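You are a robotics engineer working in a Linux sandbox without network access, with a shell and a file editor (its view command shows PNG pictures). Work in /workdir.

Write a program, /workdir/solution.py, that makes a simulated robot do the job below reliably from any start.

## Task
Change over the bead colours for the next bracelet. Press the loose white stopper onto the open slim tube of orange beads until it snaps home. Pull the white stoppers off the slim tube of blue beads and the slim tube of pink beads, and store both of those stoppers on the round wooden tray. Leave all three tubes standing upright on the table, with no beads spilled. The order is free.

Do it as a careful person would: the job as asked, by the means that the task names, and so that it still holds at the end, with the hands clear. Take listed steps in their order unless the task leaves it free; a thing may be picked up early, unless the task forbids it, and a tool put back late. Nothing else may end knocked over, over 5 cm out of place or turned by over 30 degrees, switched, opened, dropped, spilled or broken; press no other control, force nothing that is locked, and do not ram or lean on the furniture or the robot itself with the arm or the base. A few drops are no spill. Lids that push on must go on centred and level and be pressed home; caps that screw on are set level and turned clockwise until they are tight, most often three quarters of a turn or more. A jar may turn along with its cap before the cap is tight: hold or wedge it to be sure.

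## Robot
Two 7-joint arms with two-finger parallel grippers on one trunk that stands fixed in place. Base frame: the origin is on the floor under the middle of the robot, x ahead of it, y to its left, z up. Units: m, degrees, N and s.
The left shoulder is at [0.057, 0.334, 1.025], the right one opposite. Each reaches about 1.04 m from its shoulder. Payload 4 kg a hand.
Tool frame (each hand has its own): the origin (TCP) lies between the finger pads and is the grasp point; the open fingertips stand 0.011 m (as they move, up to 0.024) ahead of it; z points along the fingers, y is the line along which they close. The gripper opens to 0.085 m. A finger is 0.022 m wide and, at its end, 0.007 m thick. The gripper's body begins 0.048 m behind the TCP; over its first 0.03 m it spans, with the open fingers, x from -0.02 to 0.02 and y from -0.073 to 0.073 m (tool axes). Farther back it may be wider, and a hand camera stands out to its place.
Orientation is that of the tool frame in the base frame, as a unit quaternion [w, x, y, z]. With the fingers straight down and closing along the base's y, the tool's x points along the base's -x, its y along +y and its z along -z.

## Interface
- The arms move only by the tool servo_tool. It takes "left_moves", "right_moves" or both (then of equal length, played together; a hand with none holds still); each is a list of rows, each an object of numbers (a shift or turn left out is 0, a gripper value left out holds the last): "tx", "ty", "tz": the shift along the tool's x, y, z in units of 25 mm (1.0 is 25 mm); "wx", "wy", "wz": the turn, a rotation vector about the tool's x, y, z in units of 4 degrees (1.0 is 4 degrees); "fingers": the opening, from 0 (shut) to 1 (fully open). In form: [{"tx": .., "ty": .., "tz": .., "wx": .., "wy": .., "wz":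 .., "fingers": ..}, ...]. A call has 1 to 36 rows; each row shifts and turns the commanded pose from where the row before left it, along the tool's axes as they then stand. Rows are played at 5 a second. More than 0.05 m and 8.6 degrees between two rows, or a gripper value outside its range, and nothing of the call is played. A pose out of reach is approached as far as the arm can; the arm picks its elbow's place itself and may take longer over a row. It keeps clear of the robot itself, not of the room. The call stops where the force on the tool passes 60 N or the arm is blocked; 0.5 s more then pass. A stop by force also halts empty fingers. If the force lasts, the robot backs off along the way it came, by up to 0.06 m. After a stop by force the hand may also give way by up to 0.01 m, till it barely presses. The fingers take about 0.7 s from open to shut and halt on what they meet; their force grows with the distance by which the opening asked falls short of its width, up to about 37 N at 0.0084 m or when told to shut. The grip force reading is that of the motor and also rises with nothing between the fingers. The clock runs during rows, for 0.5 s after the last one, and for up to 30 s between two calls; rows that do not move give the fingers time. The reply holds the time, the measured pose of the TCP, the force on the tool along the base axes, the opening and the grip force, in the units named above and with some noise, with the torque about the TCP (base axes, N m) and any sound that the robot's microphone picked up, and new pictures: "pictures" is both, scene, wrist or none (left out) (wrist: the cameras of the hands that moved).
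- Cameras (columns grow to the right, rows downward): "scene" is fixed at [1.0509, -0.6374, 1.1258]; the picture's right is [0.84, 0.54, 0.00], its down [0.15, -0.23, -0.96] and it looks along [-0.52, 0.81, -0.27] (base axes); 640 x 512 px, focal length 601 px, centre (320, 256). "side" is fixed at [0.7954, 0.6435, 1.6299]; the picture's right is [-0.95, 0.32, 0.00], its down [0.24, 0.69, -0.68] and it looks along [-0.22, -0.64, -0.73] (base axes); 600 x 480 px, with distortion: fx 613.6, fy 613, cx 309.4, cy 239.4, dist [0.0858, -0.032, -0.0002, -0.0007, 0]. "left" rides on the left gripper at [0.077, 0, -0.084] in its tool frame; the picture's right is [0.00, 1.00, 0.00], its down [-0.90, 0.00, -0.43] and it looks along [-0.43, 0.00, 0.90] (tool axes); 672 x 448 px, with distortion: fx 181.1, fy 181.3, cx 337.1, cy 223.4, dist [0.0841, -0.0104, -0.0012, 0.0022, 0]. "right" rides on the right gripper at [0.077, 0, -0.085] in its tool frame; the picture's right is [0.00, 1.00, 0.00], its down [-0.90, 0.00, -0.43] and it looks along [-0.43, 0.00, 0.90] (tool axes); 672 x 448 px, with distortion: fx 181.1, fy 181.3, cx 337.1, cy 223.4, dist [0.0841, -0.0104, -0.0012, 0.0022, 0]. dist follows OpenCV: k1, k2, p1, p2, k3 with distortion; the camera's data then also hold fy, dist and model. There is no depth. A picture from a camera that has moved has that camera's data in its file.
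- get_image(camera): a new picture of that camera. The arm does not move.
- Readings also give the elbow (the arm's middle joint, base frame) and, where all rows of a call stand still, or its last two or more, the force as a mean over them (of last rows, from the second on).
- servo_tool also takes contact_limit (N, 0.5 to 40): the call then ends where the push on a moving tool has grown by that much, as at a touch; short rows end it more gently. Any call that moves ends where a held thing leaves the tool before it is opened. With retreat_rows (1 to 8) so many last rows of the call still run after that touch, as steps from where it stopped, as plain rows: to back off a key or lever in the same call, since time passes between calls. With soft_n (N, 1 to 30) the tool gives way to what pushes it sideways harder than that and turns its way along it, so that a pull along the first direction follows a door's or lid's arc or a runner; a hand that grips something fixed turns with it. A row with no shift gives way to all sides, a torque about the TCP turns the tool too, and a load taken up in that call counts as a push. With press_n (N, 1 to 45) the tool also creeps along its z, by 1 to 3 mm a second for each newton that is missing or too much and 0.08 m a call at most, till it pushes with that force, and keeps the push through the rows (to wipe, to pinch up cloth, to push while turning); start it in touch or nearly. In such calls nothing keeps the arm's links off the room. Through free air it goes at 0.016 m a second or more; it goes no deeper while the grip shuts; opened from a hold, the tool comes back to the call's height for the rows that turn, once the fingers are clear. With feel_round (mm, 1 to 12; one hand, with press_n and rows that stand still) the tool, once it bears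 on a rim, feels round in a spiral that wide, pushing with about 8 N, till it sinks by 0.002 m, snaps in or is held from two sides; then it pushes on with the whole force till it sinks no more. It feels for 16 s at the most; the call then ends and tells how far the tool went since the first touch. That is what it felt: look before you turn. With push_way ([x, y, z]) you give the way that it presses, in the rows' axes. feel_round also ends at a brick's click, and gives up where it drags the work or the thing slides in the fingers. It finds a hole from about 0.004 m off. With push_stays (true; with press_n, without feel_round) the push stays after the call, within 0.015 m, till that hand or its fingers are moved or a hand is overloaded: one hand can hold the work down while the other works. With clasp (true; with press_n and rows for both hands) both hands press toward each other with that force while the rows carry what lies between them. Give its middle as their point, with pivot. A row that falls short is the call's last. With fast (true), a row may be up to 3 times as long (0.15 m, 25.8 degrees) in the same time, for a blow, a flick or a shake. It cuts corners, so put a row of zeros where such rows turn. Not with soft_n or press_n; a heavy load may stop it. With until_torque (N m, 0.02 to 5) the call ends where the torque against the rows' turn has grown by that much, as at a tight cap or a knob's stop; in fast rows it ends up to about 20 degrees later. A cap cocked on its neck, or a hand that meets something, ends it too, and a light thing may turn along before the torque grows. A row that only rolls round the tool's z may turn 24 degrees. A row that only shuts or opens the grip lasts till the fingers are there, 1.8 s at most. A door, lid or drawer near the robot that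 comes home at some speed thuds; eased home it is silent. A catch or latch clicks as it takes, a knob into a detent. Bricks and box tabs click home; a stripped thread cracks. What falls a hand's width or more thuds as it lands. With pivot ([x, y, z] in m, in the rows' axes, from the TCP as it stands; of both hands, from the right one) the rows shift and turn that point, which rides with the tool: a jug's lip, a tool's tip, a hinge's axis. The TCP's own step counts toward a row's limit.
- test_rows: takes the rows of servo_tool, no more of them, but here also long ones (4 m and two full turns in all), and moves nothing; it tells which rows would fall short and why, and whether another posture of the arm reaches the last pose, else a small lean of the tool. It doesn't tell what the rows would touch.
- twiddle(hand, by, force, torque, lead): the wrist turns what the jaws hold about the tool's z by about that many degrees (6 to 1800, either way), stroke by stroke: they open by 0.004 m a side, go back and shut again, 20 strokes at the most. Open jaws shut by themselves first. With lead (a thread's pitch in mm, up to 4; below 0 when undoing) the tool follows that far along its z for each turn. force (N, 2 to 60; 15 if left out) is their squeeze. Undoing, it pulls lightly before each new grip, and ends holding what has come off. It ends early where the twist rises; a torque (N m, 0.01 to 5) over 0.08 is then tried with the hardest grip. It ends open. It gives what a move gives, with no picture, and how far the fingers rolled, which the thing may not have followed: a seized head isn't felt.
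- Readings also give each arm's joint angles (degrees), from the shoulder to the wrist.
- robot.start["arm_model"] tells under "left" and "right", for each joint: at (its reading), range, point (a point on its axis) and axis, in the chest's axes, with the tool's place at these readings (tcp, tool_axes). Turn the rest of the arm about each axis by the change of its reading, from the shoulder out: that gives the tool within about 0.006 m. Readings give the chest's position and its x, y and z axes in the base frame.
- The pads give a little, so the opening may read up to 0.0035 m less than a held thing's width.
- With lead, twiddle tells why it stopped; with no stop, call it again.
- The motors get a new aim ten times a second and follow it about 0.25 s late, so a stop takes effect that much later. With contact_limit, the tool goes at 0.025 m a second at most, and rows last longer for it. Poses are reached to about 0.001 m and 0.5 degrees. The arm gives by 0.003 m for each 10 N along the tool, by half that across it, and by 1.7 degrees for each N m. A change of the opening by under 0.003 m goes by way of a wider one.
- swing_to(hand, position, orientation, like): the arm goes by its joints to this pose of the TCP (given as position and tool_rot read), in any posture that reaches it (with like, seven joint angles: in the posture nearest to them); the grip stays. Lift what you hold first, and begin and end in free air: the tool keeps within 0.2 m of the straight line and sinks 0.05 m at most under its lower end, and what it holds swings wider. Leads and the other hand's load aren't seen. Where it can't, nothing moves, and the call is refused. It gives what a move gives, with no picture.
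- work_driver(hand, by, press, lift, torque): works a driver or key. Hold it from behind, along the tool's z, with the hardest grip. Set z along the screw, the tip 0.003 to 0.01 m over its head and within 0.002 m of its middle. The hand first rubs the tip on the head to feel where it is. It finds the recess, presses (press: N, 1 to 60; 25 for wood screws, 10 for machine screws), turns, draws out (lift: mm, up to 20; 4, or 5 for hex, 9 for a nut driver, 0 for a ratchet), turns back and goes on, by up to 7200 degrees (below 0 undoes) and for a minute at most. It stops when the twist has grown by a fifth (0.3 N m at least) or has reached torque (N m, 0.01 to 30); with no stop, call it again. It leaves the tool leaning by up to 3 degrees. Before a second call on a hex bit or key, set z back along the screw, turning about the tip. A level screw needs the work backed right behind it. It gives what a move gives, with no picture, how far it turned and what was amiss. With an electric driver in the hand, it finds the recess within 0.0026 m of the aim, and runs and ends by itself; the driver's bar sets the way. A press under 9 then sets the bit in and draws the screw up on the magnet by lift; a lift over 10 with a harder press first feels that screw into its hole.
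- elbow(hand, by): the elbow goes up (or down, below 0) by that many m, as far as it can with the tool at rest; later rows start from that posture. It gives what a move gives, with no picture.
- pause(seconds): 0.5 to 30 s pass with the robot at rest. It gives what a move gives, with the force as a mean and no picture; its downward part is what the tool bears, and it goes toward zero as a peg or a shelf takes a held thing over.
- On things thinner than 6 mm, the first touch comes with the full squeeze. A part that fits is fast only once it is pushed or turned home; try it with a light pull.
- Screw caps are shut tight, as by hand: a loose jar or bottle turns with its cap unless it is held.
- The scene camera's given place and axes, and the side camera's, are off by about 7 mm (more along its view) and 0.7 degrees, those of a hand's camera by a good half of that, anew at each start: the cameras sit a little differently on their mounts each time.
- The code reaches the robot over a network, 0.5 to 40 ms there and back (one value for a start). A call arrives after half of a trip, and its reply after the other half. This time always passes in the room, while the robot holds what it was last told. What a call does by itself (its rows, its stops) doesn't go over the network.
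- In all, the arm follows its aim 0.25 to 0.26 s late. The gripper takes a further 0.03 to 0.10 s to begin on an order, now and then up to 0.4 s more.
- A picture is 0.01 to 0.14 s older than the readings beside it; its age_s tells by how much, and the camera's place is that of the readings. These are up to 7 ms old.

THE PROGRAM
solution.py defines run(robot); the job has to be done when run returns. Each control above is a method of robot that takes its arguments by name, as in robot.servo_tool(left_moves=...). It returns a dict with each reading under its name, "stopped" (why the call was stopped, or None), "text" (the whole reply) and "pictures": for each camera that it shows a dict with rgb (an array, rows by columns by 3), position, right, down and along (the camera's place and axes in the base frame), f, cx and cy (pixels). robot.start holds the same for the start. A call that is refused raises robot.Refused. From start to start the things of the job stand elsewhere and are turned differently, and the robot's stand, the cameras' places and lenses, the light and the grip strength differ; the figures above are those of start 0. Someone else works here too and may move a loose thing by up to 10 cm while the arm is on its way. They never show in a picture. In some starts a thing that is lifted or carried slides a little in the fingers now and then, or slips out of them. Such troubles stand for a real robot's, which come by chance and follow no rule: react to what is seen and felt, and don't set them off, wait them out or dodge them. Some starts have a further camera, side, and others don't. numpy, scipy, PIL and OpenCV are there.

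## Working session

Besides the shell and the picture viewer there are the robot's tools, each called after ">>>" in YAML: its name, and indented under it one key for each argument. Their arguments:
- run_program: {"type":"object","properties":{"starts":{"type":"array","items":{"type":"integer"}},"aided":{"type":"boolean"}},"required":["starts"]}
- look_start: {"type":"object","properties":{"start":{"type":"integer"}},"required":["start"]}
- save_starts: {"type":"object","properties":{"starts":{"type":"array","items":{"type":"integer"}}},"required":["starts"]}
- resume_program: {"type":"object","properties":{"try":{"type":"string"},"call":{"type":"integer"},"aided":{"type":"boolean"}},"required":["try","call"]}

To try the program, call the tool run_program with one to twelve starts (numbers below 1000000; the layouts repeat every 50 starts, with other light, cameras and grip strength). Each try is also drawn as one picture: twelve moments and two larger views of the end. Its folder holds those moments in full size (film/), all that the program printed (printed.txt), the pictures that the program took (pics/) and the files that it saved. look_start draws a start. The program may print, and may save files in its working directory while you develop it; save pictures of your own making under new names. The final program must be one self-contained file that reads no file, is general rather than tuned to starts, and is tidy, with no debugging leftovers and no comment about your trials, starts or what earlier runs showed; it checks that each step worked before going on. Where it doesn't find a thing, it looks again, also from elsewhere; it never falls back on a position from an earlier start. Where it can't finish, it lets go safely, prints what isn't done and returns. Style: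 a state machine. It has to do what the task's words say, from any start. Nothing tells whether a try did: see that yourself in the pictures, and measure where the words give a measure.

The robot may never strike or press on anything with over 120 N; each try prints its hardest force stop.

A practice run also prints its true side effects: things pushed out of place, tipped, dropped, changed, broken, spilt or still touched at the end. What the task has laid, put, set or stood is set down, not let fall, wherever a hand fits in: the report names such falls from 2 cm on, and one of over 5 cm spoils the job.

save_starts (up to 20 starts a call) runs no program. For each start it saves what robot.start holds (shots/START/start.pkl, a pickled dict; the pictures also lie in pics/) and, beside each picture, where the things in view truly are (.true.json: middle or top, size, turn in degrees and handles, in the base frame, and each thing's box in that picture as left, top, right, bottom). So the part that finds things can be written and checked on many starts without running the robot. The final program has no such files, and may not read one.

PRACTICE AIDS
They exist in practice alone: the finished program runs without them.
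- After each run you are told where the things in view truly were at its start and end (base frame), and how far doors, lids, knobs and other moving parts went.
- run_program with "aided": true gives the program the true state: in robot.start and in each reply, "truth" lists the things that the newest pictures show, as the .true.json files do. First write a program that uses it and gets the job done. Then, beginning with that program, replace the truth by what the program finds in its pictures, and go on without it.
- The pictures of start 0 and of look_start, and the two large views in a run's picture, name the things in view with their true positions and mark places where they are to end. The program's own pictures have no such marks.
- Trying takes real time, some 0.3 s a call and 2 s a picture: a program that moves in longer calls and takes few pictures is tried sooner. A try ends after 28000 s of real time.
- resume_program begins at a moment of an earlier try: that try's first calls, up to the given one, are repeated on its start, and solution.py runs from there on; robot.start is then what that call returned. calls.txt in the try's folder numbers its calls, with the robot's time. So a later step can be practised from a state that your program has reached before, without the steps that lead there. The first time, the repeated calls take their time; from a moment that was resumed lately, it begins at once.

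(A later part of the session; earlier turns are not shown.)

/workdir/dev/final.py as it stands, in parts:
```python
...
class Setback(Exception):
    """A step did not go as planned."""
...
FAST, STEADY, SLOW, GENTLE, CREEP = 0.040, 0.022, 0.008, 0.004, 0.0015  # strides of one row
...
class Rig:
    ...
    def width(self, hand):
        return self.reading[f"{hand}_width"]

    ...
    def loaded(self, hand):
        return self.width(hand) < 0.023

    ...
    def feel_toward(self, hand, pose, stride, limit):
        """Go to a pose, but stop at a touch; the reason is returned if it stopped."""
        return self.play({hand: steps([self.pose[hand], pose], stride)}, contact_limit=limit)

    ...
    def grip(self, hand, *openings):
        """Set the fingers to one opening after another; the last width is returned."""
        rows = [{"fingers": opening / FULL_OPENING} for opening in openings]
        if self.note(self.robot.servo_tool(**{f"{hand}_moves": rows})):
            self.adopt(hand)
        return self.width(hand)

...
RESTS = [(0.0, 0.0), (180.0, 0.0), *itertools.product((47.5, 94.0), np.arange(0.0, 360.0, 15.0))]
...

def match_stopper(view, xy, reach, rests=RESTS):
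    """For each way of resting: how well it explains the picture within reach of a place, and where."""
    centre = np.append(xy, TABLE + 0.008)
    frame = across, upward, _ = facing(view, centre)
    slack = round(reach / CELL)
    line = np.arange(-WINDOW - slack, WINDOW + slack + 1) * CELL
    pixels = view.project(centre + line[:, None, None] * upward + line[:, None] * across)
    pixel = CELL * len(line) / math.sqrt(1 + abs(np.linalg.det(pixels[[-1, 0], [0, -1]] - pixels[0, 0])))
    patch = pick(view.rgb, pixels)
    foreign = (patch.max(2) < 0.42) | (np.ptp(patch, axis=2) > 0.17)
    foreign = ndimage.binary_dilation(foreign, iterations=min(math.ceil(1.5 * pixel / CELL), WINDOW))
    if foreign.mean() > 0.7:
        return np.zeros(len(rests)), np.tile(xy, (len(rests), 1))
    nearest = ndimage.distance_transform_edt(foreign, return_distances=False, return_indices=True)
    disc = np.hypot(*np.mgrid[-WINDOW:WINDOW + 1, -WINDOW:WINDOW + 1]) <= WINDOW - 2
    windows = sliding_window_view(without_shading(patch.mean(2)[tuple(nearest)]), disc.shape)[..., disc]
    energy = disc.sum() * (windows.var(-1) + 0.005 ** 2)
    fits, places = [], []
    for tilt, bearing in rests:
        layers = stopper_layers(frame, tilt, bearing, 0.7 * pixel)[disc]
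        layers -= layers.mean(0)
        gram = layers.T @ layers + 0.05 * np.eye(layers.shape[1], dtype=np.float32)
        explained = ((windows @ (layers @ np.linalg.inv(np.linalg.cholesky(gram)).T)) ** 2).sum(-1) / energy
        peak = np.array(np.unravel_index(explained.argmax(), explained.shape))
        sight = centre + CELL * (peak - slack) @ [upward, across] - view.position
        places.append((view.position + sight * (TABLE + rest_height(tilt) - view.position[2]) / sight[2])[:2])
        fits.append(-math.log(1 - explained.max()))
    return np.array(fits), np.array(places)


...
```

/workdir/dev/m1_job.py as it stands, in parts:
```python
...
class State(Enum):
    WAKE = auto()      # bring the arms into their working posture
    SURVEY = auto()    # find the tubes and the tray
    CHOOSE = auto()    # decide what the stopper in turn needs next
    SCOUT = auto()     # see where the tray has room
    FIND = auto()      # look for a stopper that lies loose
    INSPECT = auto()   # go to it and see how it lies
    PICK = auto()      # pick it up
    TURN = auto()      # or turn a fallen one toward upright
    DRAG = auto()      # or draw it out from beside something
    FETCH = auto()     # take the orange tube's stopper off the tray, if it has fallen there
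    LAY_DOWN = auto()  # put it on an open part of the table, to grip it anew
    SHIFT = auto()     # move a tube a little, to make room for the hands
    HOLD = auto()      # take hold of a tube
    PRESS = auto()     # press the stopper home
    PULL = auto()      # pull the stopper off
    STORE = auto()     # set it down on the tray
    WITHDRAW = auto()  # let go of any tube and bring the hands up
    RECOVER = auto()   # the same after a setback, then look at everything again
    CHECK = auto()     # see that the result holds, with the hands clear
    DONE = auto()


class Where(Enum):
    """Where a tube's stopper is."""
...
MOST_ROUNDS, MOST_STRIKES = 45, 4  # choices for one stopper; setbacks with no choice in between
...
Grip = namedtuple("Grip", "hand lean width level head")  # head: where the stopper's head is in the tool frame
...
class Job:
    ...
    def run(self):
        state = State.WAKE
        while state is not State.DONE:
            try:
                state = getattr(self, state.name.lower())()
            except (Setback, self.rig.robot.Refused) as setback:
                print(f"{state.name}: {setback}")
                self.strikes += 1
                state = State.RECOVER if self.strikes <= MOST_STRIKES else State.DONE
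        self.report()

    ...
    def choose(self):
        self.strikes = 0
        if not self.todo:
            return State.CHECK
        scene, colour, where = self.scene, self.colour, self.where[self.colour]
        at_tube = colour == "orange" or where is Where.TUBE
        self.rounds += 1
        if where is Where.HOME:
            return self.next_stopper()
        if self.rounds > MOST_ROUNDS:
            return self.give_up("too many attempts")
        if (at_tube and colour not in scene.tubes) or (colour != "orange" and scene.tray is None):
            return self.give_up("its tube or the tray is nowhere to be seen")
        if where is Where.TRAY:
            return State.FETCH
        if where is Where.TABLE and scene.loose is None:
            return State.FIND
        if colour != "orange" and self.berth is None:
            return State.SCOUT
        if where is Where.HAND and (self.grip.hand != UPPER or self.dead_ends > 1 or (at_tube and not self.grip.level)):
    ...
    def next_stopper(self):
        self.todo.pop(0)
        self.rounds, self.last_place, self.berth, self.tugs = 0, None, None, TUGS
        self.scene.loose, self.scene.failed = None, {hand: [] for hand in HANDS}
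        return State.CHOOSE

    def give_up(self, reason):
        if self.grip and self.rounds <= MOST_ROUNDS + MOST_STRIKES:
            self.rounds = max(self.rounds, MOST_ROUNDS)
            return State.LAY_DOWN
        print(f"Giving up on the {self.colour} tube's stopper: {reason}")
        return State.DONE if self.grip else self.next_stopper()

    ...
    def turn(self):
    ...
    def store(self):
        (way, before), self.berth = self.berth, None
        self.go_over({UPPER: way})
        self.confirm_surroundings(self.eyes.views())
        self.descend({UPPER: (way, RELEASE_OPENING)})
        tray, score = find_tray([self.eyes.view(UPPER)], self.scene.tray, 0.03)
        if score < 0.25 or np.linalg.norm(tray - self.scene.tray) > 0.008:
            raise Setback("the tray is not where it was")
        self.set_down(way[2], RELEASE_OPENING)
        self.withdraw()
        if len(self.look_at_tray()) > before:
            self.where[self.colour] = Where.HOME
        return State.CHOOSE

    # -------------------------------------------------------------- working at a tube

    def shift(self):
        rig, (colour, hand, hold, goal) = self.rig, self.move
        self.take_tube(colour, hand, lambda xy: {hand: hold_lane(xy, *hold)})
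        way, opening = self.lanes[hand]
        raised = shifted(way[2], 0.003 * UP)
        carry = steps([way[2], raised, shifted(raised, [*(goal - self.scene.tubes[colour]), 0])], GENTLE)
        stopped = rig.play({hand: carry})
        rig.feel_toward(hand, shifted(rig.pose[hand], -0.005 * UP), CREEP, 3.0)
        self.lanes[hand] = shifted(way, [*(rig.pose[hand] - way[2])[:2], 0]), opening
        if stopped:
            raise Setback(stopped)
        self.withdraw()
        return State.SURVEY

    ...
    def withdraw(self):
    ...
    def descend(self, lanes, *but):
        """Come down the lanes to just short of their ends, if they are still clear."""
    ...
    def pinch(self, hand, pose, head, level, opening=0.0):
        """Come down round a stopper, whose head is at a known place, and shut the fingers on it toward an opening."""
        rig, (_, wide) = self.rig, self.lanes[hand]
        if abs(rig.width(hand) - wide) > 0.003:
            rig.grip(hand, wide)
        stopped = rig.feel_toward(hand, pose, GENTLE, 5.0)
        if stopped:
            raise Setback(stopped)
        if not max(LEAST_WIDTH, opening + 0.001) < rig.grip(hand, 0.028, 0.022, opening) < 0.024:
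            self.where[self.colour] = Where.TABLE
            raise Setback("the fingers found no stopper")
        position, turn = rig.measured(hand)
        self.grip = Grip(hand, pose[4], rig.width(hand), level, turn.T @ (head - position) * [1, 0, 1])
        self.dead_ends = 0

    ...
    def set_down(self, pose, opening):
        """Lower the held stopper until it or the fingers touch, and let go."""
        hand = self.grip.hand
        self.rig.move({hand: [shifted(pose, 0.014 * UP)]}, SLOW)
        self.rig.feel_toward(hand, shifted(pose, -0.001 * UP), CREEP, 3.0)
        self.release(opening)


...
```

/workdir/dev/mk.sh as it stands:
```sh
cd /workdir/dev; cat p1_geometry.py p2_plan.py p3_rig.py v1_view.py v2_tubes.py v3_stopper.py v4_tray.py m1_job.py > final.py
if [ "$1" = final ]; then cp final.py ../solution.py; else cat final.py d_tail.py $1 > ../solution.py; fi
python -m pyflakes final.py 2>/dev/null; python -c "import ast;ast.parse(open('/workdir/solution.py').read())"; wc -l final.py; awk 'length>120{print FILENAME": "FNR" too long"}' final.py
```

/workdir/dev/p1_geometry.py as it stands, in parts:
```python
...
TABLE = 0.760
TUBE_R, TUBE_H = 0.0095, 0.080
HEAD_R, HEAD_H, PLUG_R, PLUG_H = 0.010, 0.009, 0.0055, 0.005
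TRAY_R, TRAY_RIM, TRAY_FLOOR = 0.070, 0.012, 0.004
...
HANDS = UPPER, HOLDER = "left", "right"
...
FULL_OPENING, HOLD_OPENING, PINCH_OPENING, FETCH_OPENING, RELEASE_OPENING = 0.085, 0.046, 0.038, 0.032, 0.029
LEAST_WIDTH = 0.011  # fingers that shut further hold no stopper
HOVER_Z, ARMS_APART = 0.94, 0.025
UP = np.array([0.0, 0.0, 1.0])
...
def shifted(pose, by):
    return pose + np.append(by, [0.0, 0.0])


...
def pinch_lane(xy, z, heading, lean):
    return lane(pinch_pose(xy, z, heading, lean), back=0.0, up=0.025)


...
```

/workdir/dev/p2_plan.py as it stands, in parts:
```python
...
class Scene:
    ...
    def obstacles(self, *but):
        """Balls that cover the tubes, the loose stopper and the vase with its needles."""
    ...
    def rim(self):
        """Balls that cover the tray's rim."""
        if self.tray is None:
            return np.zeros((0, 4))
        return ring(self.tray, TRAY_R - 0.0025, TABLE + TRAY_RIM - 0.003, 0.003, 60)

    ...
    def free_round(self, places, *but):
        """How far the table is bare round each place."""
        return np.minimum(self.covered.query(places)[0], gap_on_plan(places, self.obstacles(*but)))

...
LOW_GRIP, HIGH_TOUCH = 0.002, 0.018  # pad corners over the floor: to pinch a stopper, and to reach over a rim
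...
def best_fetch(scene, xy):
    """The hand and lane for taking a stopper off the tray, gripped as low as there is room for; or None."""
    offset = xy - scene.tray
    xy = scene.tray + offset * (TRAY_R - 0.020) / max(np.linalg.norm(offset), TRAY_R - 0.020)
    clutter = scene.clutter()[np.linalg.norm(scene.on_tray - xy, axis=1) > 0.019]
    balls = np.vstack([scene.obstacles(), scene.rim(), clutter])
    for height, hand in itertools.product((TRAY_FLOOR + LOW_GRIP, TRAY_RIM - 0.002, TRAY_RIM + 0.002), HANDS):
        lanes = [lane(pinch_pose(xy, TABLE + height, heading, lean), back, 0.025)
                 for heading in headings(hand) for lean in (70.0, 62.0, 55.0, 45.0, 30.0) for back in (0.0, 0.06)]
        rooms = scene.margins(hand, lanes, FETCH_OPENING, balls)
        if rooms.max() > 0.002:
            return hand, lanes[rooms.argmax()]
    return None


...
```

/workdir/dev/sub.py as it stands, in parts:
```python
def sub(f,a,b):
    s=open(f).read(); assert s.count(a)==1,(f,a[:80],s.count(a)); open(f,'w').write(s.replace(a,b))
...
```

```bash
cd /workdir/dev; export OMP_NUM_THREADS=1; cat sub.py; cat > e5.py <<'E'
from sub import *
sub('p1_geometry.py','LEAST_WIDTH = 0.011  # fingers that shut further hold no stopper','LEAST_WIDTH, FULL_WIDTH = 0.005, 0.017  # the fingers on a stopper: held anyhow, and across its head')
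sub('p2_plan.py','''    balls = np.vstack([scene.obstacles(), scene.rim(), clutter])
    for height, hand in itertools.product((TRAY_FLOOR + LOW_GRIP, TRAY_RIM - 0.002, TRAY_RIM + 0.002), HANDS):
''','''    for height, hand in itertools.product((TRAY_FLOOR + LOW_GRIP, TRAY_RIM - 0.002, TRAY_RIM + 0.002), HANDS):
        balls = np.vstack([scene.obstacles(), scene.rim(), *[clutter] * (height < TRAY_RIM)])
''')
sub('v3_stopper.py','def match_stopper(view, xy, reach, rests=RESTS):','def match_stopper(view, xy, reach):')
sub('v3_stopper.py','np.zeros(len(rests)), np.tile(xy, (len(rests), 1))','np.zeros(len(RESTS)), np.tile(xy, (len(RESTS), 1))')
sub('v3_stopper.py','for tilt, bearing in rests:','for tilt, bearing in RESTS:')
sub('m1_job.py','''    CHECK = auto()     # see that the result holds, with the hands clear
''','''    CHECK = auto()     # see that the result holds, with the hands clear
    LET_GO = auto()    # nothing more can be done: leave things safely
''')
sub('m1_job.py','''                state = State.RECOVER if self.strikes <= MOST_STRIKES else State.DONE
''','''                if state is State.LET_GO:
                    break
                state = State.RECOVER if self.strikes <= MOST_STRIKES else State.LET_GO
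''')
sub('m1_job.py','''        at_tube = colour == "orange" or where is Where.TUBE
''','''        at_tube = colour == "orange" or where is Where.TUBE
        at_tray = colour != "orange" or where is Where.TRAY
''')
sub('m1_job.py','(colour != "orange" and scene.tray is None):','(at_tray and scene.tray is None):')
sub('m1_job.py','return State.DONE if self.grip else self.next_stopper()','return State.LET_GO if self.grip else self.next_stopper()')
sub('m1_job.py','''        self.withdraw()
        return State.SURVEY

    # -------------------------------------------------------------- steps''','''        self.withdraw()
        return State.SURVEY

    def let_go(self):
        rig, carrier = self.rig, self.grip.hand if self.grip else None
        for hand in HANDS:
            if hand != carrier and rig.loaded(hand):
                rig.grip(hand, 0.024, 0.035, HOLD_OPENING)
        if carrier:
            pose = rig.pose[carrier]
            if self.scene.free_round(pose[None, :2])[0] < 0.03:
                raise Setback("the stopper stays in the hand, as there is no bare table under it")
            way = pinch_lane(pose[:2], TABLE + LOW_GRIP, *pose[3:])
            self.descend({carrier: (way, PINCH_OPENING)})
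            self.set_down(way[2], PINCH_OPENING)
        for hand in HANDS:
            rig.feel_toward(hand, shifted(rig.pose[hand], max(HOVER_Z - rig.pose[hand][2], 0.0) * UP), SLOW, 5.0)
        return State.DONE

    # -------------------------------------------------------------- steps''')
sub('m1_job.py','''        self.grip = Grip(hand, pose[4], rig.width(hand), level, turn.T @ (head - position) * [1, 0, 1])
''','''        level = level and rig.width(hand) > FULL_WIDTH
        self.grip = Grip(hand, pose[4], rig.width(hand), level, turn.T @ (head - position) * [1, 0, 1])
''')
E
python e5.py; bash mk.sh h_moved.py
python - <<'E'
import ast,re,collections
src=open('final.py').read(); t=ast.parse(src)
names=set()
for n in ast.walk(t):
    if isinstance(n,(ast.FunctionDef,ast.ClassDef)): names.add(n.name)
for n in t.body:
    if isinstance(n,ast.Assign):
        for x in ast.walk(n):
            if isinstance(x,ast.Name) and isinstance(x.ctx,ast.Store): names.add(x.id)
for n in ast.walk(t):
    if isinstance(n,ast.Attribute) and isinstance(n.ctx,ast.Store): names.add(n.attr)
    if isinstance(n,(ast.Import,ast.ImportFrom)):
        for a in n.names: names.add((a.asname or a.name).split('.')[0])
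print([n for n in sorted(names) if len(re.findall(r'\b'+n+r'\b',src))<2])
for n in ast.walk(t):
    if isinstance(n,ast.FunctionDef):
        used={x.id for x in ast.walk(n) if isinstance(x,ast.Name) and isinstance(x.ctx,ast.Load)}
        st={x.id for x in ast.walk(n) if isinstance(x,ast.Name) and isinstance(x.ctx,ast.Store)}|{a.arg for a in n.args.args}
        u=st-used-{'_','self'}
        if u: print(n.name,u)
E
```

```text
def sub(f,a,b):
    s=open(f).read(); assert s.count(a)==1,(f,a[:80],s.count(a)); open(f,'w').write(s.replace(a,b))
def between(f,a,b,new):
    s=open(f).read(); assert s.count(a)==1,(f,a,s.count(a)); i=s.index(a); j=s.index(b,i+1) if b else len(s); open(f,'w').write(s[:i]+new+s[j:])
1675 final.py
['TUBE_R', 'check', 'choose', 'drag', 'fetch', 'inspect', 'lay_down', 'let_go', 'recover', 'scout', 'store', 'wake']
```

```bash
cd /workdir/dev; python - <<'E'
from sub import *
sub('p1_geometry.py','TUBE_R, TUBE_H = 0.0095, 0.080','TUBE_H = 0.080')
E
bash mk.sh h_moved.py
```

```text
1675 final.py
```

>>> run_program:
  starts: [104,105,108,110,112,116]

```text
start 104: the program ran to its end; ended at 416 s after 331 calls; force stops 0; side effects: none; picture: runs/025_start104/film.png
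truly, at the start (base frame, m): seed bead tube middle [0.761, -0.07, 0.8], turned -52.0 degrees; seed bead tube middle [0.649, 0.128, 0.8], turned -123.0 degrees; round wooden tray middle [0.884, 0.081, 0.766], turned -150.0 degrees; seed bead tube middle [0.726, 0.325, 0.8], turned 67.0 degrees; bead tube stopper middle [0.649, 0.128, 0.842], turned -123.0 degrees; bead tube stopper middle [0.726, 0.325, 0.842], turned 67.0 degrees; bead tube stopper middle [0.67, -0.07, 0.767], turned -90.0 degrees
truly, at the end (base frame, m): seed bead tube middle [0.765, -0.071, 0.8], turned -52.0 degrees; seed bead tube middle [0.649, 0.129, 0.8], turned -124.0 degrees; round wooden tray middle [0.884, 0.08, 0.766], turned -150.0 degrees; seed bead tube middle [0.727, 0.326, 0.8], turned 66.0 degrees; round medallion blank middle [0.82, -0.505, 0.762], turned -90.0 degrees; polished cabochon stone middle [0.825, -0.42, 0.765], turned -90.0 degrees
truly, parts that move: tool drawer slides from 0 (shut) to 320 (open) mm: 0 at the start, 0 to 0 on the way, 0 at the end; round nose pliers handle turns from 0 (shut) to 13 (open) degrees: -0 at the start, -0 to -0 on the way, -0 at the end; spinner switch turns from -20 (shut) to 20 (open) degrees: -20 at the start, -20 to -20 on the way, -20 at the end
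loose [ 0.0427 -0.0876]
INSPECT: no stopper where one was seen
HOLD: test drop
FETCH: the fingers found no stopper
tube pink [-0.0057  0.047 ]
HOLD: the pink tube may have been moved
tray pink [-0.0187 -0.0198]
STORE: the tray is not where it was
The job is done.
416.3 wake survey find recover survey find inspect pick recover survey find recover survey find fetch lay_down find inspect inspect turn find inspect turn find inspect pick hold press scout hold pull store scout recover survey scout hold pull recover survey scout store check

start 105: the program ran to its end; ended at 643 s after 535 calls; force stops 0; side effects: none; picture: runs/025_start105/film.png
truly, at the start (base frame, m): seed bead tube middle [0.689, -0.398, 0.8], turned -124.0 degrees; seed bead tube middle [0.694, 0.141, 0.8], turned -157.0 degrees; round wooden tray middle [0.834, -0.019, 0.766], turned -150.0 degrees; seed bead tube middle [0.544, -0.003, 0.8], turned -75.0 degrees; bead tube stopper middle [0.544, -0.003, 0.842], turned -75.0 degrees; bead tube stopper middle [0.694, 0.141, 0.842], turned -157.0 degrees; resin pendant middle [0.803, 0.256, 0.763], turned -60.0 degrees; long beading needle middle [0.805, -0.038, 0.827], turned -153.0 degrees; glue tube cap middle [0.778, -0.009, 0.77], turned -48.0 degrees; small glue tube middle [0.807, 0.016, 0.771], turned -48.0 degrees; glue tube cap middle [0.795, -0.015, 0.77], turned -48.0 degrees; resin pendant middle [0.815, 0.302, 0.763], turned -85.0 degrees; small flowered vase middle [0.799, -0.047, 0.789], turned -150.0 degrees; small glue tube middle [0.823, 0.01, 0.769], turned -48.0 degrees; round nose pliers handle middle [0.858, 0.171, 0.764], turned to -0.0 degrees (shut 0.0, open 13.0); bead tube stopper middle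 [0.62, -0.17, 0.767], turned -90.0 degrees
truly, at the end (base frame, m): seed bead tube middle [0.689, -0.398, 0.8], turned -124.0 degrees; seed bead tube middle [0.693, 0.142, 0.8], turned -158.0 degrees; round wooden tray middle [0.834, -0.019, 0.766], turned -150.0 degrees; seed bead tube middle [0.542, -0.002, 0.8], turned -76.0 degrees; polished cabochon stone middle [0.775, -0.52, 0.765], turned -90.0 degrees; brass ring middle [0.79, 0.495, 0.762], turned -90.0 degrees; round medallion blank middle [0.77, -0.605, 0.762], turned -90.0 degrees; resin pendant middle [0.803, 0.349, 0.763], turned -110.0 degrees; polished cabochon stone middle [0.8, -0.56, 0.765], turned -90.0 degrees; measuring jug middle [0.825, 0.605, 0.832], turned 95.0 degrees; silver bangle middle [0.825, 0.435, 0.763], turned -90.0 degrees; resin pendant middle [0.815, 0.302, 0.763], turned -85.0 degrees
truly, parts that move: round nose pliers handle turns from 0 (shut) to 13 (open) degrees: -0 at the start, -0 to -0 on the way, -0 at the end; tool drawer slides from 0 (shut) to 320 (open) mm: 0 at the start, 0 to 0 on the way, 0 at the end; kitchen scale tare button slides from 0 (shut) to 2 (open) mm: -0 at the start, -0 to -0 on the way, -0 at the end; spinner turntable turns from 0 (shut) to 360 (open) degrees: 0 at the start, 0 to 0 on the way, 0 at the end; spinner switch turns from -20 (shut) to 20 (open) degrees: -20 at the start, -20 to -20 on the way, -20 at the end; curing lamp start button slides from 0 (shut) to 2 (open) mm: -0 at the start, -0 to -0 on the way, -0 at the end; curing lamp drawer slides from 0 (shut) to 85 (open) mm: 0 at the start, 0 to 0 on the way, 0 at the end; cleaner lid turns from 0 (shut) to 105 (open) degrees: -0 at the start, -0 to -0 on the way, -0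 at the end
loose [0.0697 0.0085]
INSPECT: no stopper where one was seen
HOLD: test drop
INSPECT: no stopper where one was seen
INSPECT: no stopper where one was seen
INSPECT: no stopper where one was seen
INSPECT: no stopper where one was seen
INSPECT: no stopper where one was seen
INSPECT: no stopper where one was seen
INSPECT: no stopper where one was seen
INSPECT: no stopper where one was seen
Giving up on the orange tube's stopper: it is nowhere to be seen
tray blue [-0.0319 -0.0676]
STORE: the tray has been moved
tube pink [-0.0298 -0.0227]
HOLD: the pink tube may have been moved
Not done: the orange tube's stopper is pressed home
642.6 wake survey find recover survey find inspect pick find inspect pick recover survey find fetch lay_down find recover survey find recover survey find recover survey find recover survey find recover survey find find recover survey find find find recover survey find find recover survey find scout hold pull recover survey scout store scout recover survey scout hold pull store check

start 108: the program ran to its end; ended at 243 s after 194 calls; force stops 0; side effects: none; picture: runs/025_start108/film.png
truly, at the start (base frame, m): seed bead tube middle [0.776, -0.24, 0.8], turned 12.0 degrees; seed bead tube middle [0.695, 0.178, 0.8], turned 53.0 degrees; round wooden tray middle [0.884, 0.031, 0.766], turned -150.0 degrees; seed bead tube middle [0.655, 0.353, 0.8], turned 35.0 degrees; bead tube stopper middle [0.655, 0.353, 0.842], turned 35.0 degrees; bead tube stopper middle [0.695, 0.178, 0.842], turned 53.0 degrees; bead tube stopper middle [0.67, -0.12, 0.767], turned -90.0 degrees
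truly, at the end (base frame, m): seed bead tube middle [0.777, -0.241, 0.8], turned 12.0 degrees; seed bead tube middle [0.697, 0.178, 0.8], turned 52.0 degrees; round wooden tray middle [0.884, 0.031, 0.766], turned -150.0 degrees; seed bead tube middle [0.657, 0.353, 0.8], turned 34.0 degrees; bead tube stopper middle [0.777, -0.241, 0.842], turned -6.0 degrees; polished cabochon stone middle [0.825, -0.47, 0.765], turned -90.0 degrees; round medallion blank middle [0.82, -0.555, 0.762], turned -90.0 degrees
truly, parts that move: tool drawer slides from 0 (shut) to 320 (open) mm: 0 at the start, 0 to 0 on the way, 0 at the end; round nose pliers handle turns from 0 (shut) to 13 (open) degrees: -0 at the start, -0 to -0 on the way, -0 at the end; spinner switch turns from -20 (shut) to 20 (open) degrees: -20 at the start, -20 to -20 on the way, -20 at the end
loose [-0.0293 -0.0277]
INSPECT: no stopper where one was seen
HOLD: test drop
tube blue [-0.0274  0.    ]
HOLD: the blue tube may have been moved
tray blue [-0.0818 -0.0052]
STORE: the tray has been moved
The job is done.
243.3 wake survey find recover survey find inspect pick recover survey find inspect inspect pick hold press scout recover survey scout hold pull recover survey scout store scout hold pull store check

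start 110: the program ran to its end; ended at 426 s after 337 calls; force stops 0; side effects: bead tube/cap was dropped, not set down; picture: runs/025_start110/film.png
truly, at the start (base frame, m): seed bead tube middle [0.857, -0.21, 0.8], turned -39.0 degrees; seed bead tube middle [0.672, -0.038, 0.8], turned 48.0 degrees; round wooden tray middle [0.834, 0.031, 0.766], turned -150.0 degrees; seed bead tube middle [0.687, 0.173, 0.8], turned -169.0 degrees; bead tube stopper middle [0.687, 0.173, 0.842], turned -169.0 degrees; bead tube stopper middle [0.672, -0.038, 0.842], turned 48.0 degrees; bead tube stopper middle [0.62, -0.12, 0.767], turned -90.0 degrees; resin pendant middle [0.803, 0.306, 0.763], turned -60.0 degrees; long beading needle middle [0.801, 0.014, 0.826], turned -153.0 degrees; long beading needle middle [0.802, 0.014, 0.826], turned -153.0 degrees; long beading needle middle [0.802, 0.013, 0.827], turned -152.0 degrees; glue tube cap middle [0.778, 0.041, 0.77], turned -48.0 degrees; long beading needle middle [0.805, 0.012, 0.827], turned -153.0 degrees; resin pendant middle [0.815, 0.352, 0.763], turned -85.0 degrees; small glue tube middle [0.807, 0.066, 0.771], turned -48.0 degrees; glue tube cap middle [0.795, 0.035, 0.77], turned -48.0 degrees
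truly, at the end (base frame, m): seed bead tube middle [0.857, -0.21, 0.8], turned -40.0 degrees; seed bead tube middle [0.673, -0.038, 0.8], turned 48.0 degrees; round wooden tray middle [0.834, 0.031, 0.766], turned -150.0 degrees; seed bead tube middle [0.688, 0.174, 0.8], turned -168.0 degrees; polished cabochon stone middle [0.775, -0.47, 0.765], turned -90.0 degrees; round medallion blank middle [0.77, -0.555, 0.762], turned -90.0 degrees; brass ring middle [0.79, 0.545, 0.762], turned -90.0 degrees; resin pendant middle [0.803, 0.399, 0.763], turned -110.0 degrees; polished cabochon stone middle [0.8, -0.51, 0.765], turned -90.0 degrees; resin pendant middle [0.815, 0.352, 0.763], turned -85.0 degrees; silver bangle middle [0.825, 0.485, 0.763], turned -90.0 degrees; resin pendant middle [0.803, 0.306, 0.763], turned -60.0 degrees; measuring jug middle [0.825, 0.655, 0.832], turned 95.0 degrees; round medallion blank middle [0.815, -0.59, 0.762], turned -90.0 degrees
truly, parts that move: tool drawer slides from 0 (shut) to 320 (open) mm: 0 at the start, 0 to 0 on the way, 0 at the end; round nose pliers handle turns from 0 (shut) to 13 (open) degrees: -0 at the start, -0 to -0 on the way, -0 at the end
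loose [ 0.0086 -0.0625]
INSPECT: no stopper where one was seen
HOLD: test drop
INSPECT: no stopper where one was seen
tube orange [-0.0396 -0.0136]
HOLD: the orange tube may have been moved
HOLD: stopped in row 7 (left hand): the held thing left the tool; the commanded pose is now the measured one
LAY_DOWN: stopped in row 9 (left hand): the held thing left the tool; the commanded pose is now the measured one
tray blue [-0.0378 -0.0167]
STORE: the tray has been moved
The job is done.
425.5 wake survey find recover survey find inspect pick recover survey find recover survey find fetch lay_down find inspect turn find inspect pick recover survey recover survey find inspect turn find inspect pick hold press recover survey find inspect inspect pick hold press scout hold pull recover survey scout store scout hold pull store check

start 112: the program ran to its end; ended at 323 s after 270 calls; force stops 0; side effects: none; picture: runs/025_start112/film.png
truly, at the start (base frame, m): seed bead tube middle [0.579, -0.189, 0.8], turned 118.0 degrees; seed bead tube middle [0.652, 0.104, 0.8], turned -135.0 degrees; round wooden tray middle [0.784, 0.031, 0.766], turned -150.0 degrees; seed bead tube middle [0.749, 0.178, 0.8], turned 106.0 degrees; bead tube stopper middle [0.652, 0.104, 0.842], turned -135.0 degrees; bead tube stopper middle [0.57, -0.12, 0.767], turned -90.0 degrees; bead tube stopper middle [0.749, 0.178, 0.842], turned 106.0 degrees; resin pendant middle [0.753, 0.306, 0.763], turned -60.0 degrees; long beading needle middle [0.751, 0.014, 0.826], turned -153.0 degrees; long beading needle middle [0.752, 0.014, 0.826], turned -153.0 degrees; long beading needle middle [0.752, 0.013, 0.827], turned -152.0 degrees; long beading needle middle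 [0.755, 0.012, 0.827], turned -153.0 degrees; glue tube cap middle [0.728, 0.041, 0.77], turned -48.0 degrees; resin pendant middle [0.765, 0.352, 0.763], turned -85.0 degrees; small glue tube middle [0.757, 0.066, 0.771], turned -48.0 degrees; small flowered vase middle [0.749, 0.003, 0.789], turned -150.0 degrees
truly, at the end (base frame, m): seed bead tube middle [0.579, -0.189, 0.8], turned 119.0 degrees; seed bead tube middle [0.654, 0.104, 0.8], turned -136.0 degrees; round wooden tray middle [0.784, 0.031, 0.766], turned -150.0 degrees; seed bead tube middle [0.75, 0.225, 0.8], turned 106.0 degrees; bead tube stopper middle [0.579, -0.189, 0.842], turned -137.0 degrees; polished cabochon stone middle [0.725, -0.47, 0.765], turned -90.0 degrees; round medallion blank middle [0.72, -0.555, 0.762], turned -90.0 degrees; polished cabochon stone middle [0.75, -0.51, 0.765], turned -90.0 degrees; resin pendant middle [0.753, 0.399, 0.763], turned -110.0 degrees; brass ring middle [0.74, 0.545, 0.762], turned -90.0 degrees; silver bangle middle [0.775, 0.485, 0.763], turned -90.0 degrees; resin pendant middle [0.765, 0.352, 0.763], turned -85.0 degrees; resin pendant middle [0.753, 0.306, 0.763], turned -60.0 degrees; round medallion blank middle [0.765, -0.59, 0.762], turned -90.0 degrees; measuring jug middle [0.775, 0.655, 0.832], turned 95.0 degrees
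truly, parts that move: round nose pliers handle turns from 0 (shut) to 13 (open) degrees: -0 at the start, -0 to -0 on the way, -0 at the end; spinner switch turns from -20 (shut) to 20 (open) degrees: -20 at the start, -20 to -20 on the way, -20 at the end; spinner turntable turns from 0 (shut) to 360 (open) degrees: 0 at the start, 0 to 0 on the way, 0 at the end
loose [0.0877 0.0357]
INSPECT: no stopper where one was seen
HOLD: test drop
LAY_DOWN: stopped in row 1 (left hand): the held thing left the tool; the commanded pose is now the measured one
tube pink [0.0168 0.0695]
HOLD: the pink tube may have been moved
tray pink [ 0.0023 -0.0269]
STORE: the tray is not where it was
STORE: stopped in row 6 (left hand): the held thing left the tool; the commanded pose is now the measured one
The job is done.
322.8 wake survey find recover survey find inspect pick recover survey find fetch recover survey find inspect pick hold press scout hold pull store scout shift survey scout recover survey scout hold pull recover survey scout recover survey find check

start 116: the program ran to its end; ended at 457 s after 341 calls; force stops 0; side effects: none; picture: runs/025_start116/film.png
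truly, at the start (base frame, m): seed bead tube middle [0.8, -0.049, 0.8], turned 64.0 degrees; seed bead tube middle [0.582, 0.237, 0.8], turned 27.0 degrees; round wooden tray middle [0.884, 0.081, 0.766], turned -150.0 degrees; seed bead tube middle [0.643, 0.415, 0.8], turned -2.0 degrees; bead tube stopper middle [0.582, 0.237, 0.842], turned 27.0 degrees; bead tube stopper middle [0.643, 0.415, 0.842], turned -2.0 degrees; bead tube stopper middle [0.67, -0.07, 0.767], turned -90.0 degrees
truly, at the end (base frame, m): seed bead tube middle [0.813, -0.071, 0.8], turned 63.0 degrees; seed bead tube middle [0.584, 0.237, 0.8], turned 28.0 degrees; round wooden tray middle [0.884, 0.081, 0.766], turned -150.0 degrees; seed bead tube middle [0.644, 0.416, 0.8], turned -2.0 degrees; round medallion blank middle [0.82, -0.505, 0.762], turned -90.0 degrees; polished cabochon stone middle [0.825, -0.42, 0.765], turned -90.0 degrees
truly, parts that move: tool drawer slides from 0 (shut) to 320 (open) mm: 0 at the start, 0 to 0 on the way, 0 at the end; round nose pliers handle turns from 0 (shut) to 13 (open) degrees: -0 at the start, -0 to -0 on the way, -0 at the end; spinner switch turns from -20 (shut) to 20 (open) degrees: -20 at the start, -20 to -20 on the way, -20 at the end
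loose [-0.0277  0.0557]
INSPECT: no stopper where one was seen
HOLD: test drop
INSPECT: no stopper where one was seen
INSPECT: no stopper where one was seen
PRESS: the fingers found no stopper
tube blue [-0.0132  0.0932]
HOLD: the blue tube may have been moved
tray pink [-0.0772 -0.0485]
STORE: the tray has been moved
The job is done.
456.7 wake survey find recover survey find inspect pick recover survey find fetch lay_down find recover survey find recover survey find hold recover survey find inspect turn find shift survey inspect turn find inspect pick hold press scout recover survey scout hold pull store scout hold pull recover survey scout store check
```

```bash
cd /workdir; for s in 105 110 116; do echo "=== $s"; grep -v "survey ->\|recover ->" runs/025_start$s/notes.txt | cut -c1-150 | sed -n '8,62p'; done
```

```text
=== 105
29 39.8 inspect -> PICK [ 0.6199 -0.1699] rest 0 0 margin 1.68 (cpu 0.7)
33 45.6 pick -> WITHDRAW Grip(hand='left', lean=(55.0), width=0.0203, level=True, head=([-0.0056, -0.    ,  0.0187])) (cpu 0.0)
39 52.4 find -> CHOOSE [ 0.619 -0.168] rest 0 0 margin 0.10 (cpu 3.4)
39 52.4 choose -> INSPECT Grasp(hand='left', heading=(-40.0), pick=55.0, put=55.0, z=0.762) (cpu 0.1)
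45 62.0 inspect -> PICK [ 0.6201 -0.1679] rest 0 0 margin 0.67 (cpu 0.8)
49 68.8 pick -> WITHDRAW Grip(hand='left', lean=(55.0), width=0.0201, level=True, head=([-0.0048, -0.    ,  0.0201])) (cpu 0.0)
50 70.5 choose -> HOLD Stance(hold=((70.0), 70.0), pinch=((-50.0), (55.0))) (cpu 0.0)
71 95.7 find -> CHOOSE  (cpu 3.3)
79 105.7 fetch -> WITHDRAW  (cpu 1.0)
88    116.4 ['stopped in row 5 (left hand): the force on the tool changed by as much as was as']
89 117.7 lay_down -> WITHDRAW  (cpu 0.2)
95 122.8 find -> CHOOSE [0.616 0.075] rest 94 49 margin 0.15 (cpu 2.8)
95 122.8 choose -> INSPECT Grasp(hand='right', heading=(50.0), pick=10.0, put=10.0, z=0.762) (cpu 0.2)
103   !! inspect no stopper where one was seen
112 140.5 find -> CHOOSE [0.616 0.075] rest 94 50 margin 0.24 (cpu 2.8)
112 140.5 choose -> INSPECT Grasp(hand='right', heading=(70.0), pick=10.0, put=10.0, z=0.762) (cpu 0.2)
120   !! inspect no stopper where one was seen
129 158.2 find -> CHOOSE [0.616 0.075] rest 94 28 margin 0.10 (cpu 3.2)
129 158.2 choose -> INSPECT Grasp(hand='right', heading=(30.0), pick=10.0, put=10.0, z=0.762) (cpu 0.2)
135   !! inspect no stopper where one was seen
164 198.4 find -> CHOOSE [ 0.496 -0.474] rest 94 111 margin 0.10 (cpu 12.7)
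164 198.4 choose -> INSPECT Grasp(hand='right', heading=(100.0), pick=55.0, put=55.0, z=0.762) (cpu 0.1)
168   !! inspect no stopper where one was seen
198 235.6 find -> CHOOSE [ 0.598 -0.519] rest 94 143 margin 0.05 (cpu 12.5)
198 235.6 choose -> INSPECT Grasp(hand='right', heading=(-36.046816947056925), pick=55.0, put=-20.0, z=0.762) (cpu 0.0)
202   !! inspect no stopper where one was seen
231 275.2 find -> CHOOSE [ 1.099 -0.114] rest 47 -106 margin 0.21 (cpu 12.1)
258 309.0 find -> CHOOSE [0.982 0.111] rest 47 22 margin 0.25 (cpu 11.4)
258 309.0 choose -> INSPECT Grasp(hand='left', heading=(-0.0), pick=55.0, put=55.0, z=0.762) (cpu 0.1)
263   !! inspect no stopper where one was seen
293 346.9 find -> CHOOSE [ 0.826 -0.09 ] rest 47 -138 margin 0.14 (cpu 11.2)
318 382.3 find -> CHOOSE [1.153 0.075] rest 47 -134 margin 0.25 (cpu 12.3)
342 414.1 find -> CHOOSE [1.03  0.342] rest 47 165 margin 0.12 (cpu 12.5)
342 414.1 choose -> INSPECT Grasp(hand='left', heading=(-0.0), pick=55.0, put=55.0, z=0.762) (cpu 0.1)
346   !! inspect no stopper where one was seen
376 451.4 find -> CHOOSE [ 1.081 -0.135] rest 180 0 margin 0.03 (cpu 11.8)
401 483.0 find -> CHOOSE [ 0.514 -0.465] rest 94 108 margin 0.12 (cpu 11.3)
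401 483.0 choose -> INSPECT Grasp(hand='right', heading=(98.93738192536063), pick=-15.0, put=60.0, z=0.762) (cpu 0.0)
405   !! inspect no stopper where one was seen
433 517.2 find -> CHOOSE  (cpu 11.7)
436 522.7 scout -> CHOOSE  (cpu 1.3)
436 522.7 choose -> HOLD Stance(hold=((70.0), 62.0), pinch=((-80.0), 55.0)) (cpu 0.1)
445 536.0 hold -> PULL [0.6925 0.1413] w 0.0186 (cpu 0.2)
449    542.3 ['heard: pop']
450 543.3 pull -> WITHDRAW Grip(hand='left', lean=(55.0), width=0.02, level=True, head=([-0.0045,  0.    ,  0.0145])) (cpu 0.0)
453 HOOK tray [-0.0319 -0.0676]
457   !! store the tray has been moved
465 561.1 scout -> CHOOSE  (cpu 1.3)
480 578.9 store -> CHOOSE  (cpu 0.4)
483 580.7 scout -> CHOOSE  (cpu 0.8)
483 580.7 choose -> HOLD Stance(hold=((70.0), 70.0), pinch=((-60.0), 55.0)) (cpu 0.0)
483 HOOK tube [-0.0298 -0.0227]
488   !! hold the pink tube may have been moved
496 591.8 scout -> CHOOSE  (cpu 0.8)
496 591.8 choose -> HOLD Stance(hold=((70.0), 70.0), pinch=((-60.0), 55.0)) (cpu 0.0)
=== 110
29 37.5 inspect -> PICK [ 0.6201 -0.1211] rest 0 0 margin 1.21 (cpu 0.7)
33 43.3 pick -> WITHDRAW Grip(hand='left', lean=(55.0), width=0.0206, level=True, head=([-0.0057, -0.    ,  0.0189])) (cpu 0.0)
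34 45.0 choose -> HOLD Stance(hold=((60.0), 70.0), pinch=((-40.0), (55.0))) (cpu 0.0)
52 63.6 find -> CHOOSE [0.976 0.057] rest 47 4 margin 0.22 (cpu 3.2)
52 63.6 choose -> INSPECT Grasp(hand='left', heading=(-30.0), pick=55.0, put=55.0, z=0.762) (cpu 0.1)
56   !! inspect no stopper where one was seen
67 83.3 find -> CHOOSE  (cpu 3.4)
75 95.1 fetch -> WITHDRAW  (cpu 1.1)
84    106.2 ['stopped in row 4 (left hand): the force on the tool changed by as much as was as']
85 108.0 lay_down -> WITHDRAW  (cpu 0.2)
91 112.5 find -> CHOOSE [0.574 0.033] rest 94 37 margin 0.18 (cpu 2.9)
91 112.5 choose -> INSPECT Grasp(hand='left', heading=(37.97612253746212), pick=-15.0, put=60.0, z=0.762) (cpu 0.0)
97 121.1 inspect -> TURN [0.5739 0.0338] rest 94 44 margin 1.52 (cpu 0.7)
104    135.5 ['stopped in row 11 (left hand): the force on the tool changed by as much as was a']
106 137.9 turn -> WITHDRAW  (cpu 0.0)
112 143.7 find -> CHOOSE [0.574 0.033] rest 0 0 margin 0.55 (cpu 3.1)
112 143.7 choose -> INSPECT Grasp(hand='left', heading=(-50.0), pick=55.0, put=55.0, z=0.762) (cpu 0.1)
118 151.9 inspect -> PICK [0.5727 0.0311] rest 0 0 margin 0.58 (cpu 0.8)
122 157.7 pick -> WITHDRAW Grip(hand='left', lean=(55.0), width=0.0201, level=True, head=([-0.006 , -0.    ,  0.0188])) (cpu 0.0)
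123 159.4 choose -> HOLD Stance(hold=((60.0), 70.0), pinch=((-50.0), (55.0))) (cpu 0.0)
123 HOOK tube [-0.0396 -0.0136]
127   !! hold the orange tube may have been moved
131 170.7 choose -> HOLD Stance(hold=((60.0), 70.0), pinch=((-50.0), (55.0))) (cpu 0.0)
133    173.4 ['heard: thud', 'stopped in row 7 (left hand): the held thing left the tool; the commanded pose i']
133   !! hold stopped in row 7 (left hand): the held thing left the tool; the commanded pose is now the measured one
143 179.6 find -> CHOOSE [0.595 0.177] rest 47 137 margin 0.16 (cpu 2.9)
143 179.6 choose -> INSPECT Grasp(hand='left', heading=(-42.76662382337349), pick=55.0, put=8.0, z=0.762) (cpu 0.0)
150 187.6 inspect -> TURN [0.5924 0.1768] rest 47 132 margin 1.65 (cpu 0.7)
157    199.6 ['stopped in row 11 (left hand): the force on the tool changed by as much as was a']
159 202.7 turn -> WITHDRAW  (cpu 0.0)
166 209.5 find -> CHOOSE [0.595 0.177] rest 0 0 margin 0.30 (cpu 3.7)
166 209.5 choose -> INSPECT Grasp(hand='left', heading=(-50.0), pick=55.0, put=55.0, z=0.762) (cpu 0.1)
173 218.3 inspect -> PICK [0.5934 0.1757] rest 0 0 margin 0.62 (cpu 0.9)
177 224.3 pick -> WITHDRAW Grip(hand='left', lean=(55.0), width=0.0202, level=True, head=([-0.0058,  0.    ,  0.0199])) (cpu 0.0)
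178 226.1 choose -> HOLD Stance(hold=((60.0), 70.0), pinch=((-50.0), (55.0))) (cpu 0.0)
180    231.0 ['heard: thud']
189 239.0 hold -> PRESS [ 0.8582 -0.2092] w 0.0182 (cpu 0.2)
189 239.0 press -> WITHDRAW  (cpu 0.0)
195    247.2 ['heard: thud', 'stopped in row 9 (left hand): the held thing left the tool; the commanded pose i']
195   !! lay_down stopped in row 9 (left hand): the held thing left the tool; the commanded pose is now the measured one
204 254.8 find -> CHOOSE [ 0.748 -0.114] rest 94 140 margin 0.06 (cpu 3.2)
204 254.8 choose -> INSPECT Grasp(hand='right', heading=(-10.0), pick=10.0, put=10.0, z=0.762) (cpu 0.1)
210 265.1 inspect -> WITHDRAW [ 0.7469 -0.1195] rest 0 0 margin 0.31 (cpu 0.7)
211 267.3 choose -> INSPECT Grasp(hand='left', heading=(20.0), pick=55.0, put=55.0, z=0.762) (cpu 0.1)
217 274.7 inspect -> PICK [ 0.7462 -0.1189] rest 0 0 margin 0.38 (cpu 0.7)
221 280.5 pick -> WITHDRAW Grip(hand='left', lean=(55.0), width=0.0197, level=True, head=([-0.0037,  0.    ,  0.0177])) (cpu 0.0)
222 282.2 choose -> HOLD Stance(hold=((60.0), 70.0), pinch=((-50.0), (55.0))) (cpu 0.0)
223    test left hand would fall short: row 14, 15, 16, 17, 18, 19, 20, 21 (row 14: joint 7 at its end (1 is at the shoulder); short by 0.009 m and 4.
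224    test left hand would fall short: row 12, 13, 14, 15, 16, 17, 18, 19, 20, 21 (row 12: joint 7 at its end (1 is at the shoulder); short by 0.009 
235 299.5 hold -> PRESS [ 0.8575 -0.2092] w 0.0183 (cpu 0.3)
238    304.4 ['the left tool went since the first touch: [0.0014, -0.001, -0.0047]', 'heard: snap', 'stopped in row 6 (left hand): it sank and bears a
240 307.2 press -> WITHDRAW  (cpu 0.0)
247 315.9 scout -> CHOOSE  (cpu 1.4)
247 315.9 choose -> HOLD Stance(hold=((70.0), 70.0), pinch=((-60.0), 55.0)) (cpu 0.1)
257 327.1 hold -> PULL [ 0.6725 -0.0368] w 0.0178 (cpu 0.2)
=== 116
29 36.3 inspect -> PICK [ 0.6704 -0.0702] rest 0 0 margin 1.07 (cpu 0.7)
33 43.2 pick -> WITHDRAW Grip(hand='left', lean=(55.0), width=0.0204, level=True, head=([-0.0054, -0.    ,  0.0188])) (cpu 0.0)
34 44.9 choose -> HOLD Stance(hold=((70.0), 70.0), pinch=((-40.0), (55.0))) (cpu 0.0)
55 71.3 find -> CHOOSE  (cpu 3.2)
63 80.1 fetch -> WITHDRAW  (cpu 0.7)
72    92.2 ['stopped in row 7 (left hand): the force on the tool changed by as much as was as']
73 93.6 lay_down -> WITHDRAW  (cpu 0.2)
79 99.5 find -> CHOOSE [0.619 0.03 ] rest 180 0 margin 0.91 (cpu 3.1)
79 99.5 choose -> INSPECT Grasp(hand='left', heading=(-100.0), pick=55.0, put=-20.0, z=0.762) (cpu 0.2)
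85   !! inspect no stopper where one was seen
94 116.0 find -> CHOOSE [0.619 0.027] rest 180 0 margin 0.84 (cpu 3.3)
94 116.0 choose -> INSPECT Grasp(hand='right', heading=(100.0), pick=60.0, put=-15.0, z=0.762) (cpu 0.2)
100   !! inspect no stopper where one was seen
115 141.2 find -> CHOOSE  (cpu 2.9)
115 141.2 choose -> HOLD Stance(hold=((80.0), 70.0), pinch=((-30.0), 55.0)) (cpu 0.0)
124 152.4 hold -> PRESS [ 0.7994 -0.0498] w 0.018 (cpu 0.2)
126   !! press the fingers found no stopper
139 170.1 find -> CHOOSE [0.619 0.027] rest 180 0 margin 0.48 (cpu 2.7)
139 170.1 choose -> INSPECT Grasp(hand='left', heading=(20.0), pick=60.0, put=-15.0, z=0.762) (cpu 0.1)
145 179.0 inspect -> TURN [0.6202 0.0304] rest 180 0 margin 1.31 (cpu 0.7)
152    191.5 ['stopped in row 11 (left hand): the force on the tool changed by as much as was a']
154 194.4 turn -> WITHDRAW  (cpu 0.0)
171 216.1 find -> CHOOSE [0.622 0.024] rest 94 -160 margin 0.68 (cpu 7.5)
171 216.1 choose -> SHIFT Shift(colour='orange', hand='left', hold=((-40.0), 62.0), goal=([ 0.8121, -0.0705])) (cpu 1.2)
182    236.8 ['stopped in row 4 (left hand): the force on the tool changed by as much as was as']
185 242.2 shift -> SURVEY  (cpu 0.3)
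189 245.5 choose -> INSPECT Grasp(hand='left', heading=(19.848593755572836), pick=60.0, put=-15.0, z=0.762) (cpu 0.0)
195 252.4 inspect -> TURN [0.6189 0.0295] rest 94 -164 margin 1.85 (cpu 0.7)
204 268.7 turn -> WITHDRAW  (cpu 0.0)
210 276.9 find -> CHOOSE [0.622 0.03 ] rest 0 0 margin 0.43 (cpu 3.1)
210 276.9 choose -> INSPECT Grasp(hand='left', heading=(-50.0), pick=55.0, put=55.0, z=0.762) (cpu 0.1)
216 285.7 inspect -> PICK [0.6232 0.0307] rest 0 0 margin 0.59 (cpu 0.8)
220 292.6 pick -> WITHDRAW Grip(hand='left', lean=(55.0), width=0.0198, level=True, head=([-0.0059,  0.    ,  0.0192])) (cpu 0.0)
221 294.4 choose -> HOLD Stance(hold=((70.0), 70.0), pinch=((-30.0), (55.0))) (cpu 0.0)
231 304.8 hold -> PRESS [ 0.8109 -0.0708] w 0.019 (cpu 0.2)
234    314.5 ['the left tool went since the first touch: [0.0011, 0.0009, -0.0014]', 'heard: snap', 'stopped in row 6 (left hand): it sank and bears a
236 317.2 press -> WITHDRAW  (cpu 0.0)
242 325.4 scout -> CHOOSE  (cpu 1.1)
242 325.4 choose -> HOLD Stance(hold=((70.0), 70.0), pinch=((-60.0), 55.0)) (cpu 0.0)
242 HOOK tube [-0.0132  0.0932]
247   !! hold the blue tube may have been moved
255 342.6 scout -> CHOOSE  (cpu 1.3)
255 342.6 choose -> HOLD Stance(hold=((70.0), 70.0), pinch=((-60.0), 55.0)) (cpu 0.0)
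264 354.9 hold -> PULL [0.5833 0.2349] w 0.0189 (cpu 0.2)
268    361.0 ['heard: pop']
269 362.0 pull -> WITHDRAW Grip(hand='left', lean=(55.0), width=0.0206, level=True, head=([-0.0003,  0.    ,  0.0172])) (cpu 0.0)
286 386.5 store -> CHOOSE  (cpu 0.4)
289 388.4 scout -> CHOOSE  (cpu 0.8)
289 388.4 choose -> HOLD Stance(hold=((30.0), 70.0), pinch=((-80.0), 55.0)) (cpu 0.0)
299 402.8 hold -> PULL [0.6427 0.4147] w 0.0185 (cpu 0.2)
304    409.8 ['heard: pop']
305 410.7 pull -> WITHDRAW Grip(hand='left', lean=(55.0), width=0.02, level=True, head=([-0.0022,  0.    ,  0.0149])) (cpu 0.0)
308 HOOK tray [-0.0772 -0.0485]
312   !! store the tray has been moved
319 429.7 scout -> CHOOSE  (cpu 0.8)
```

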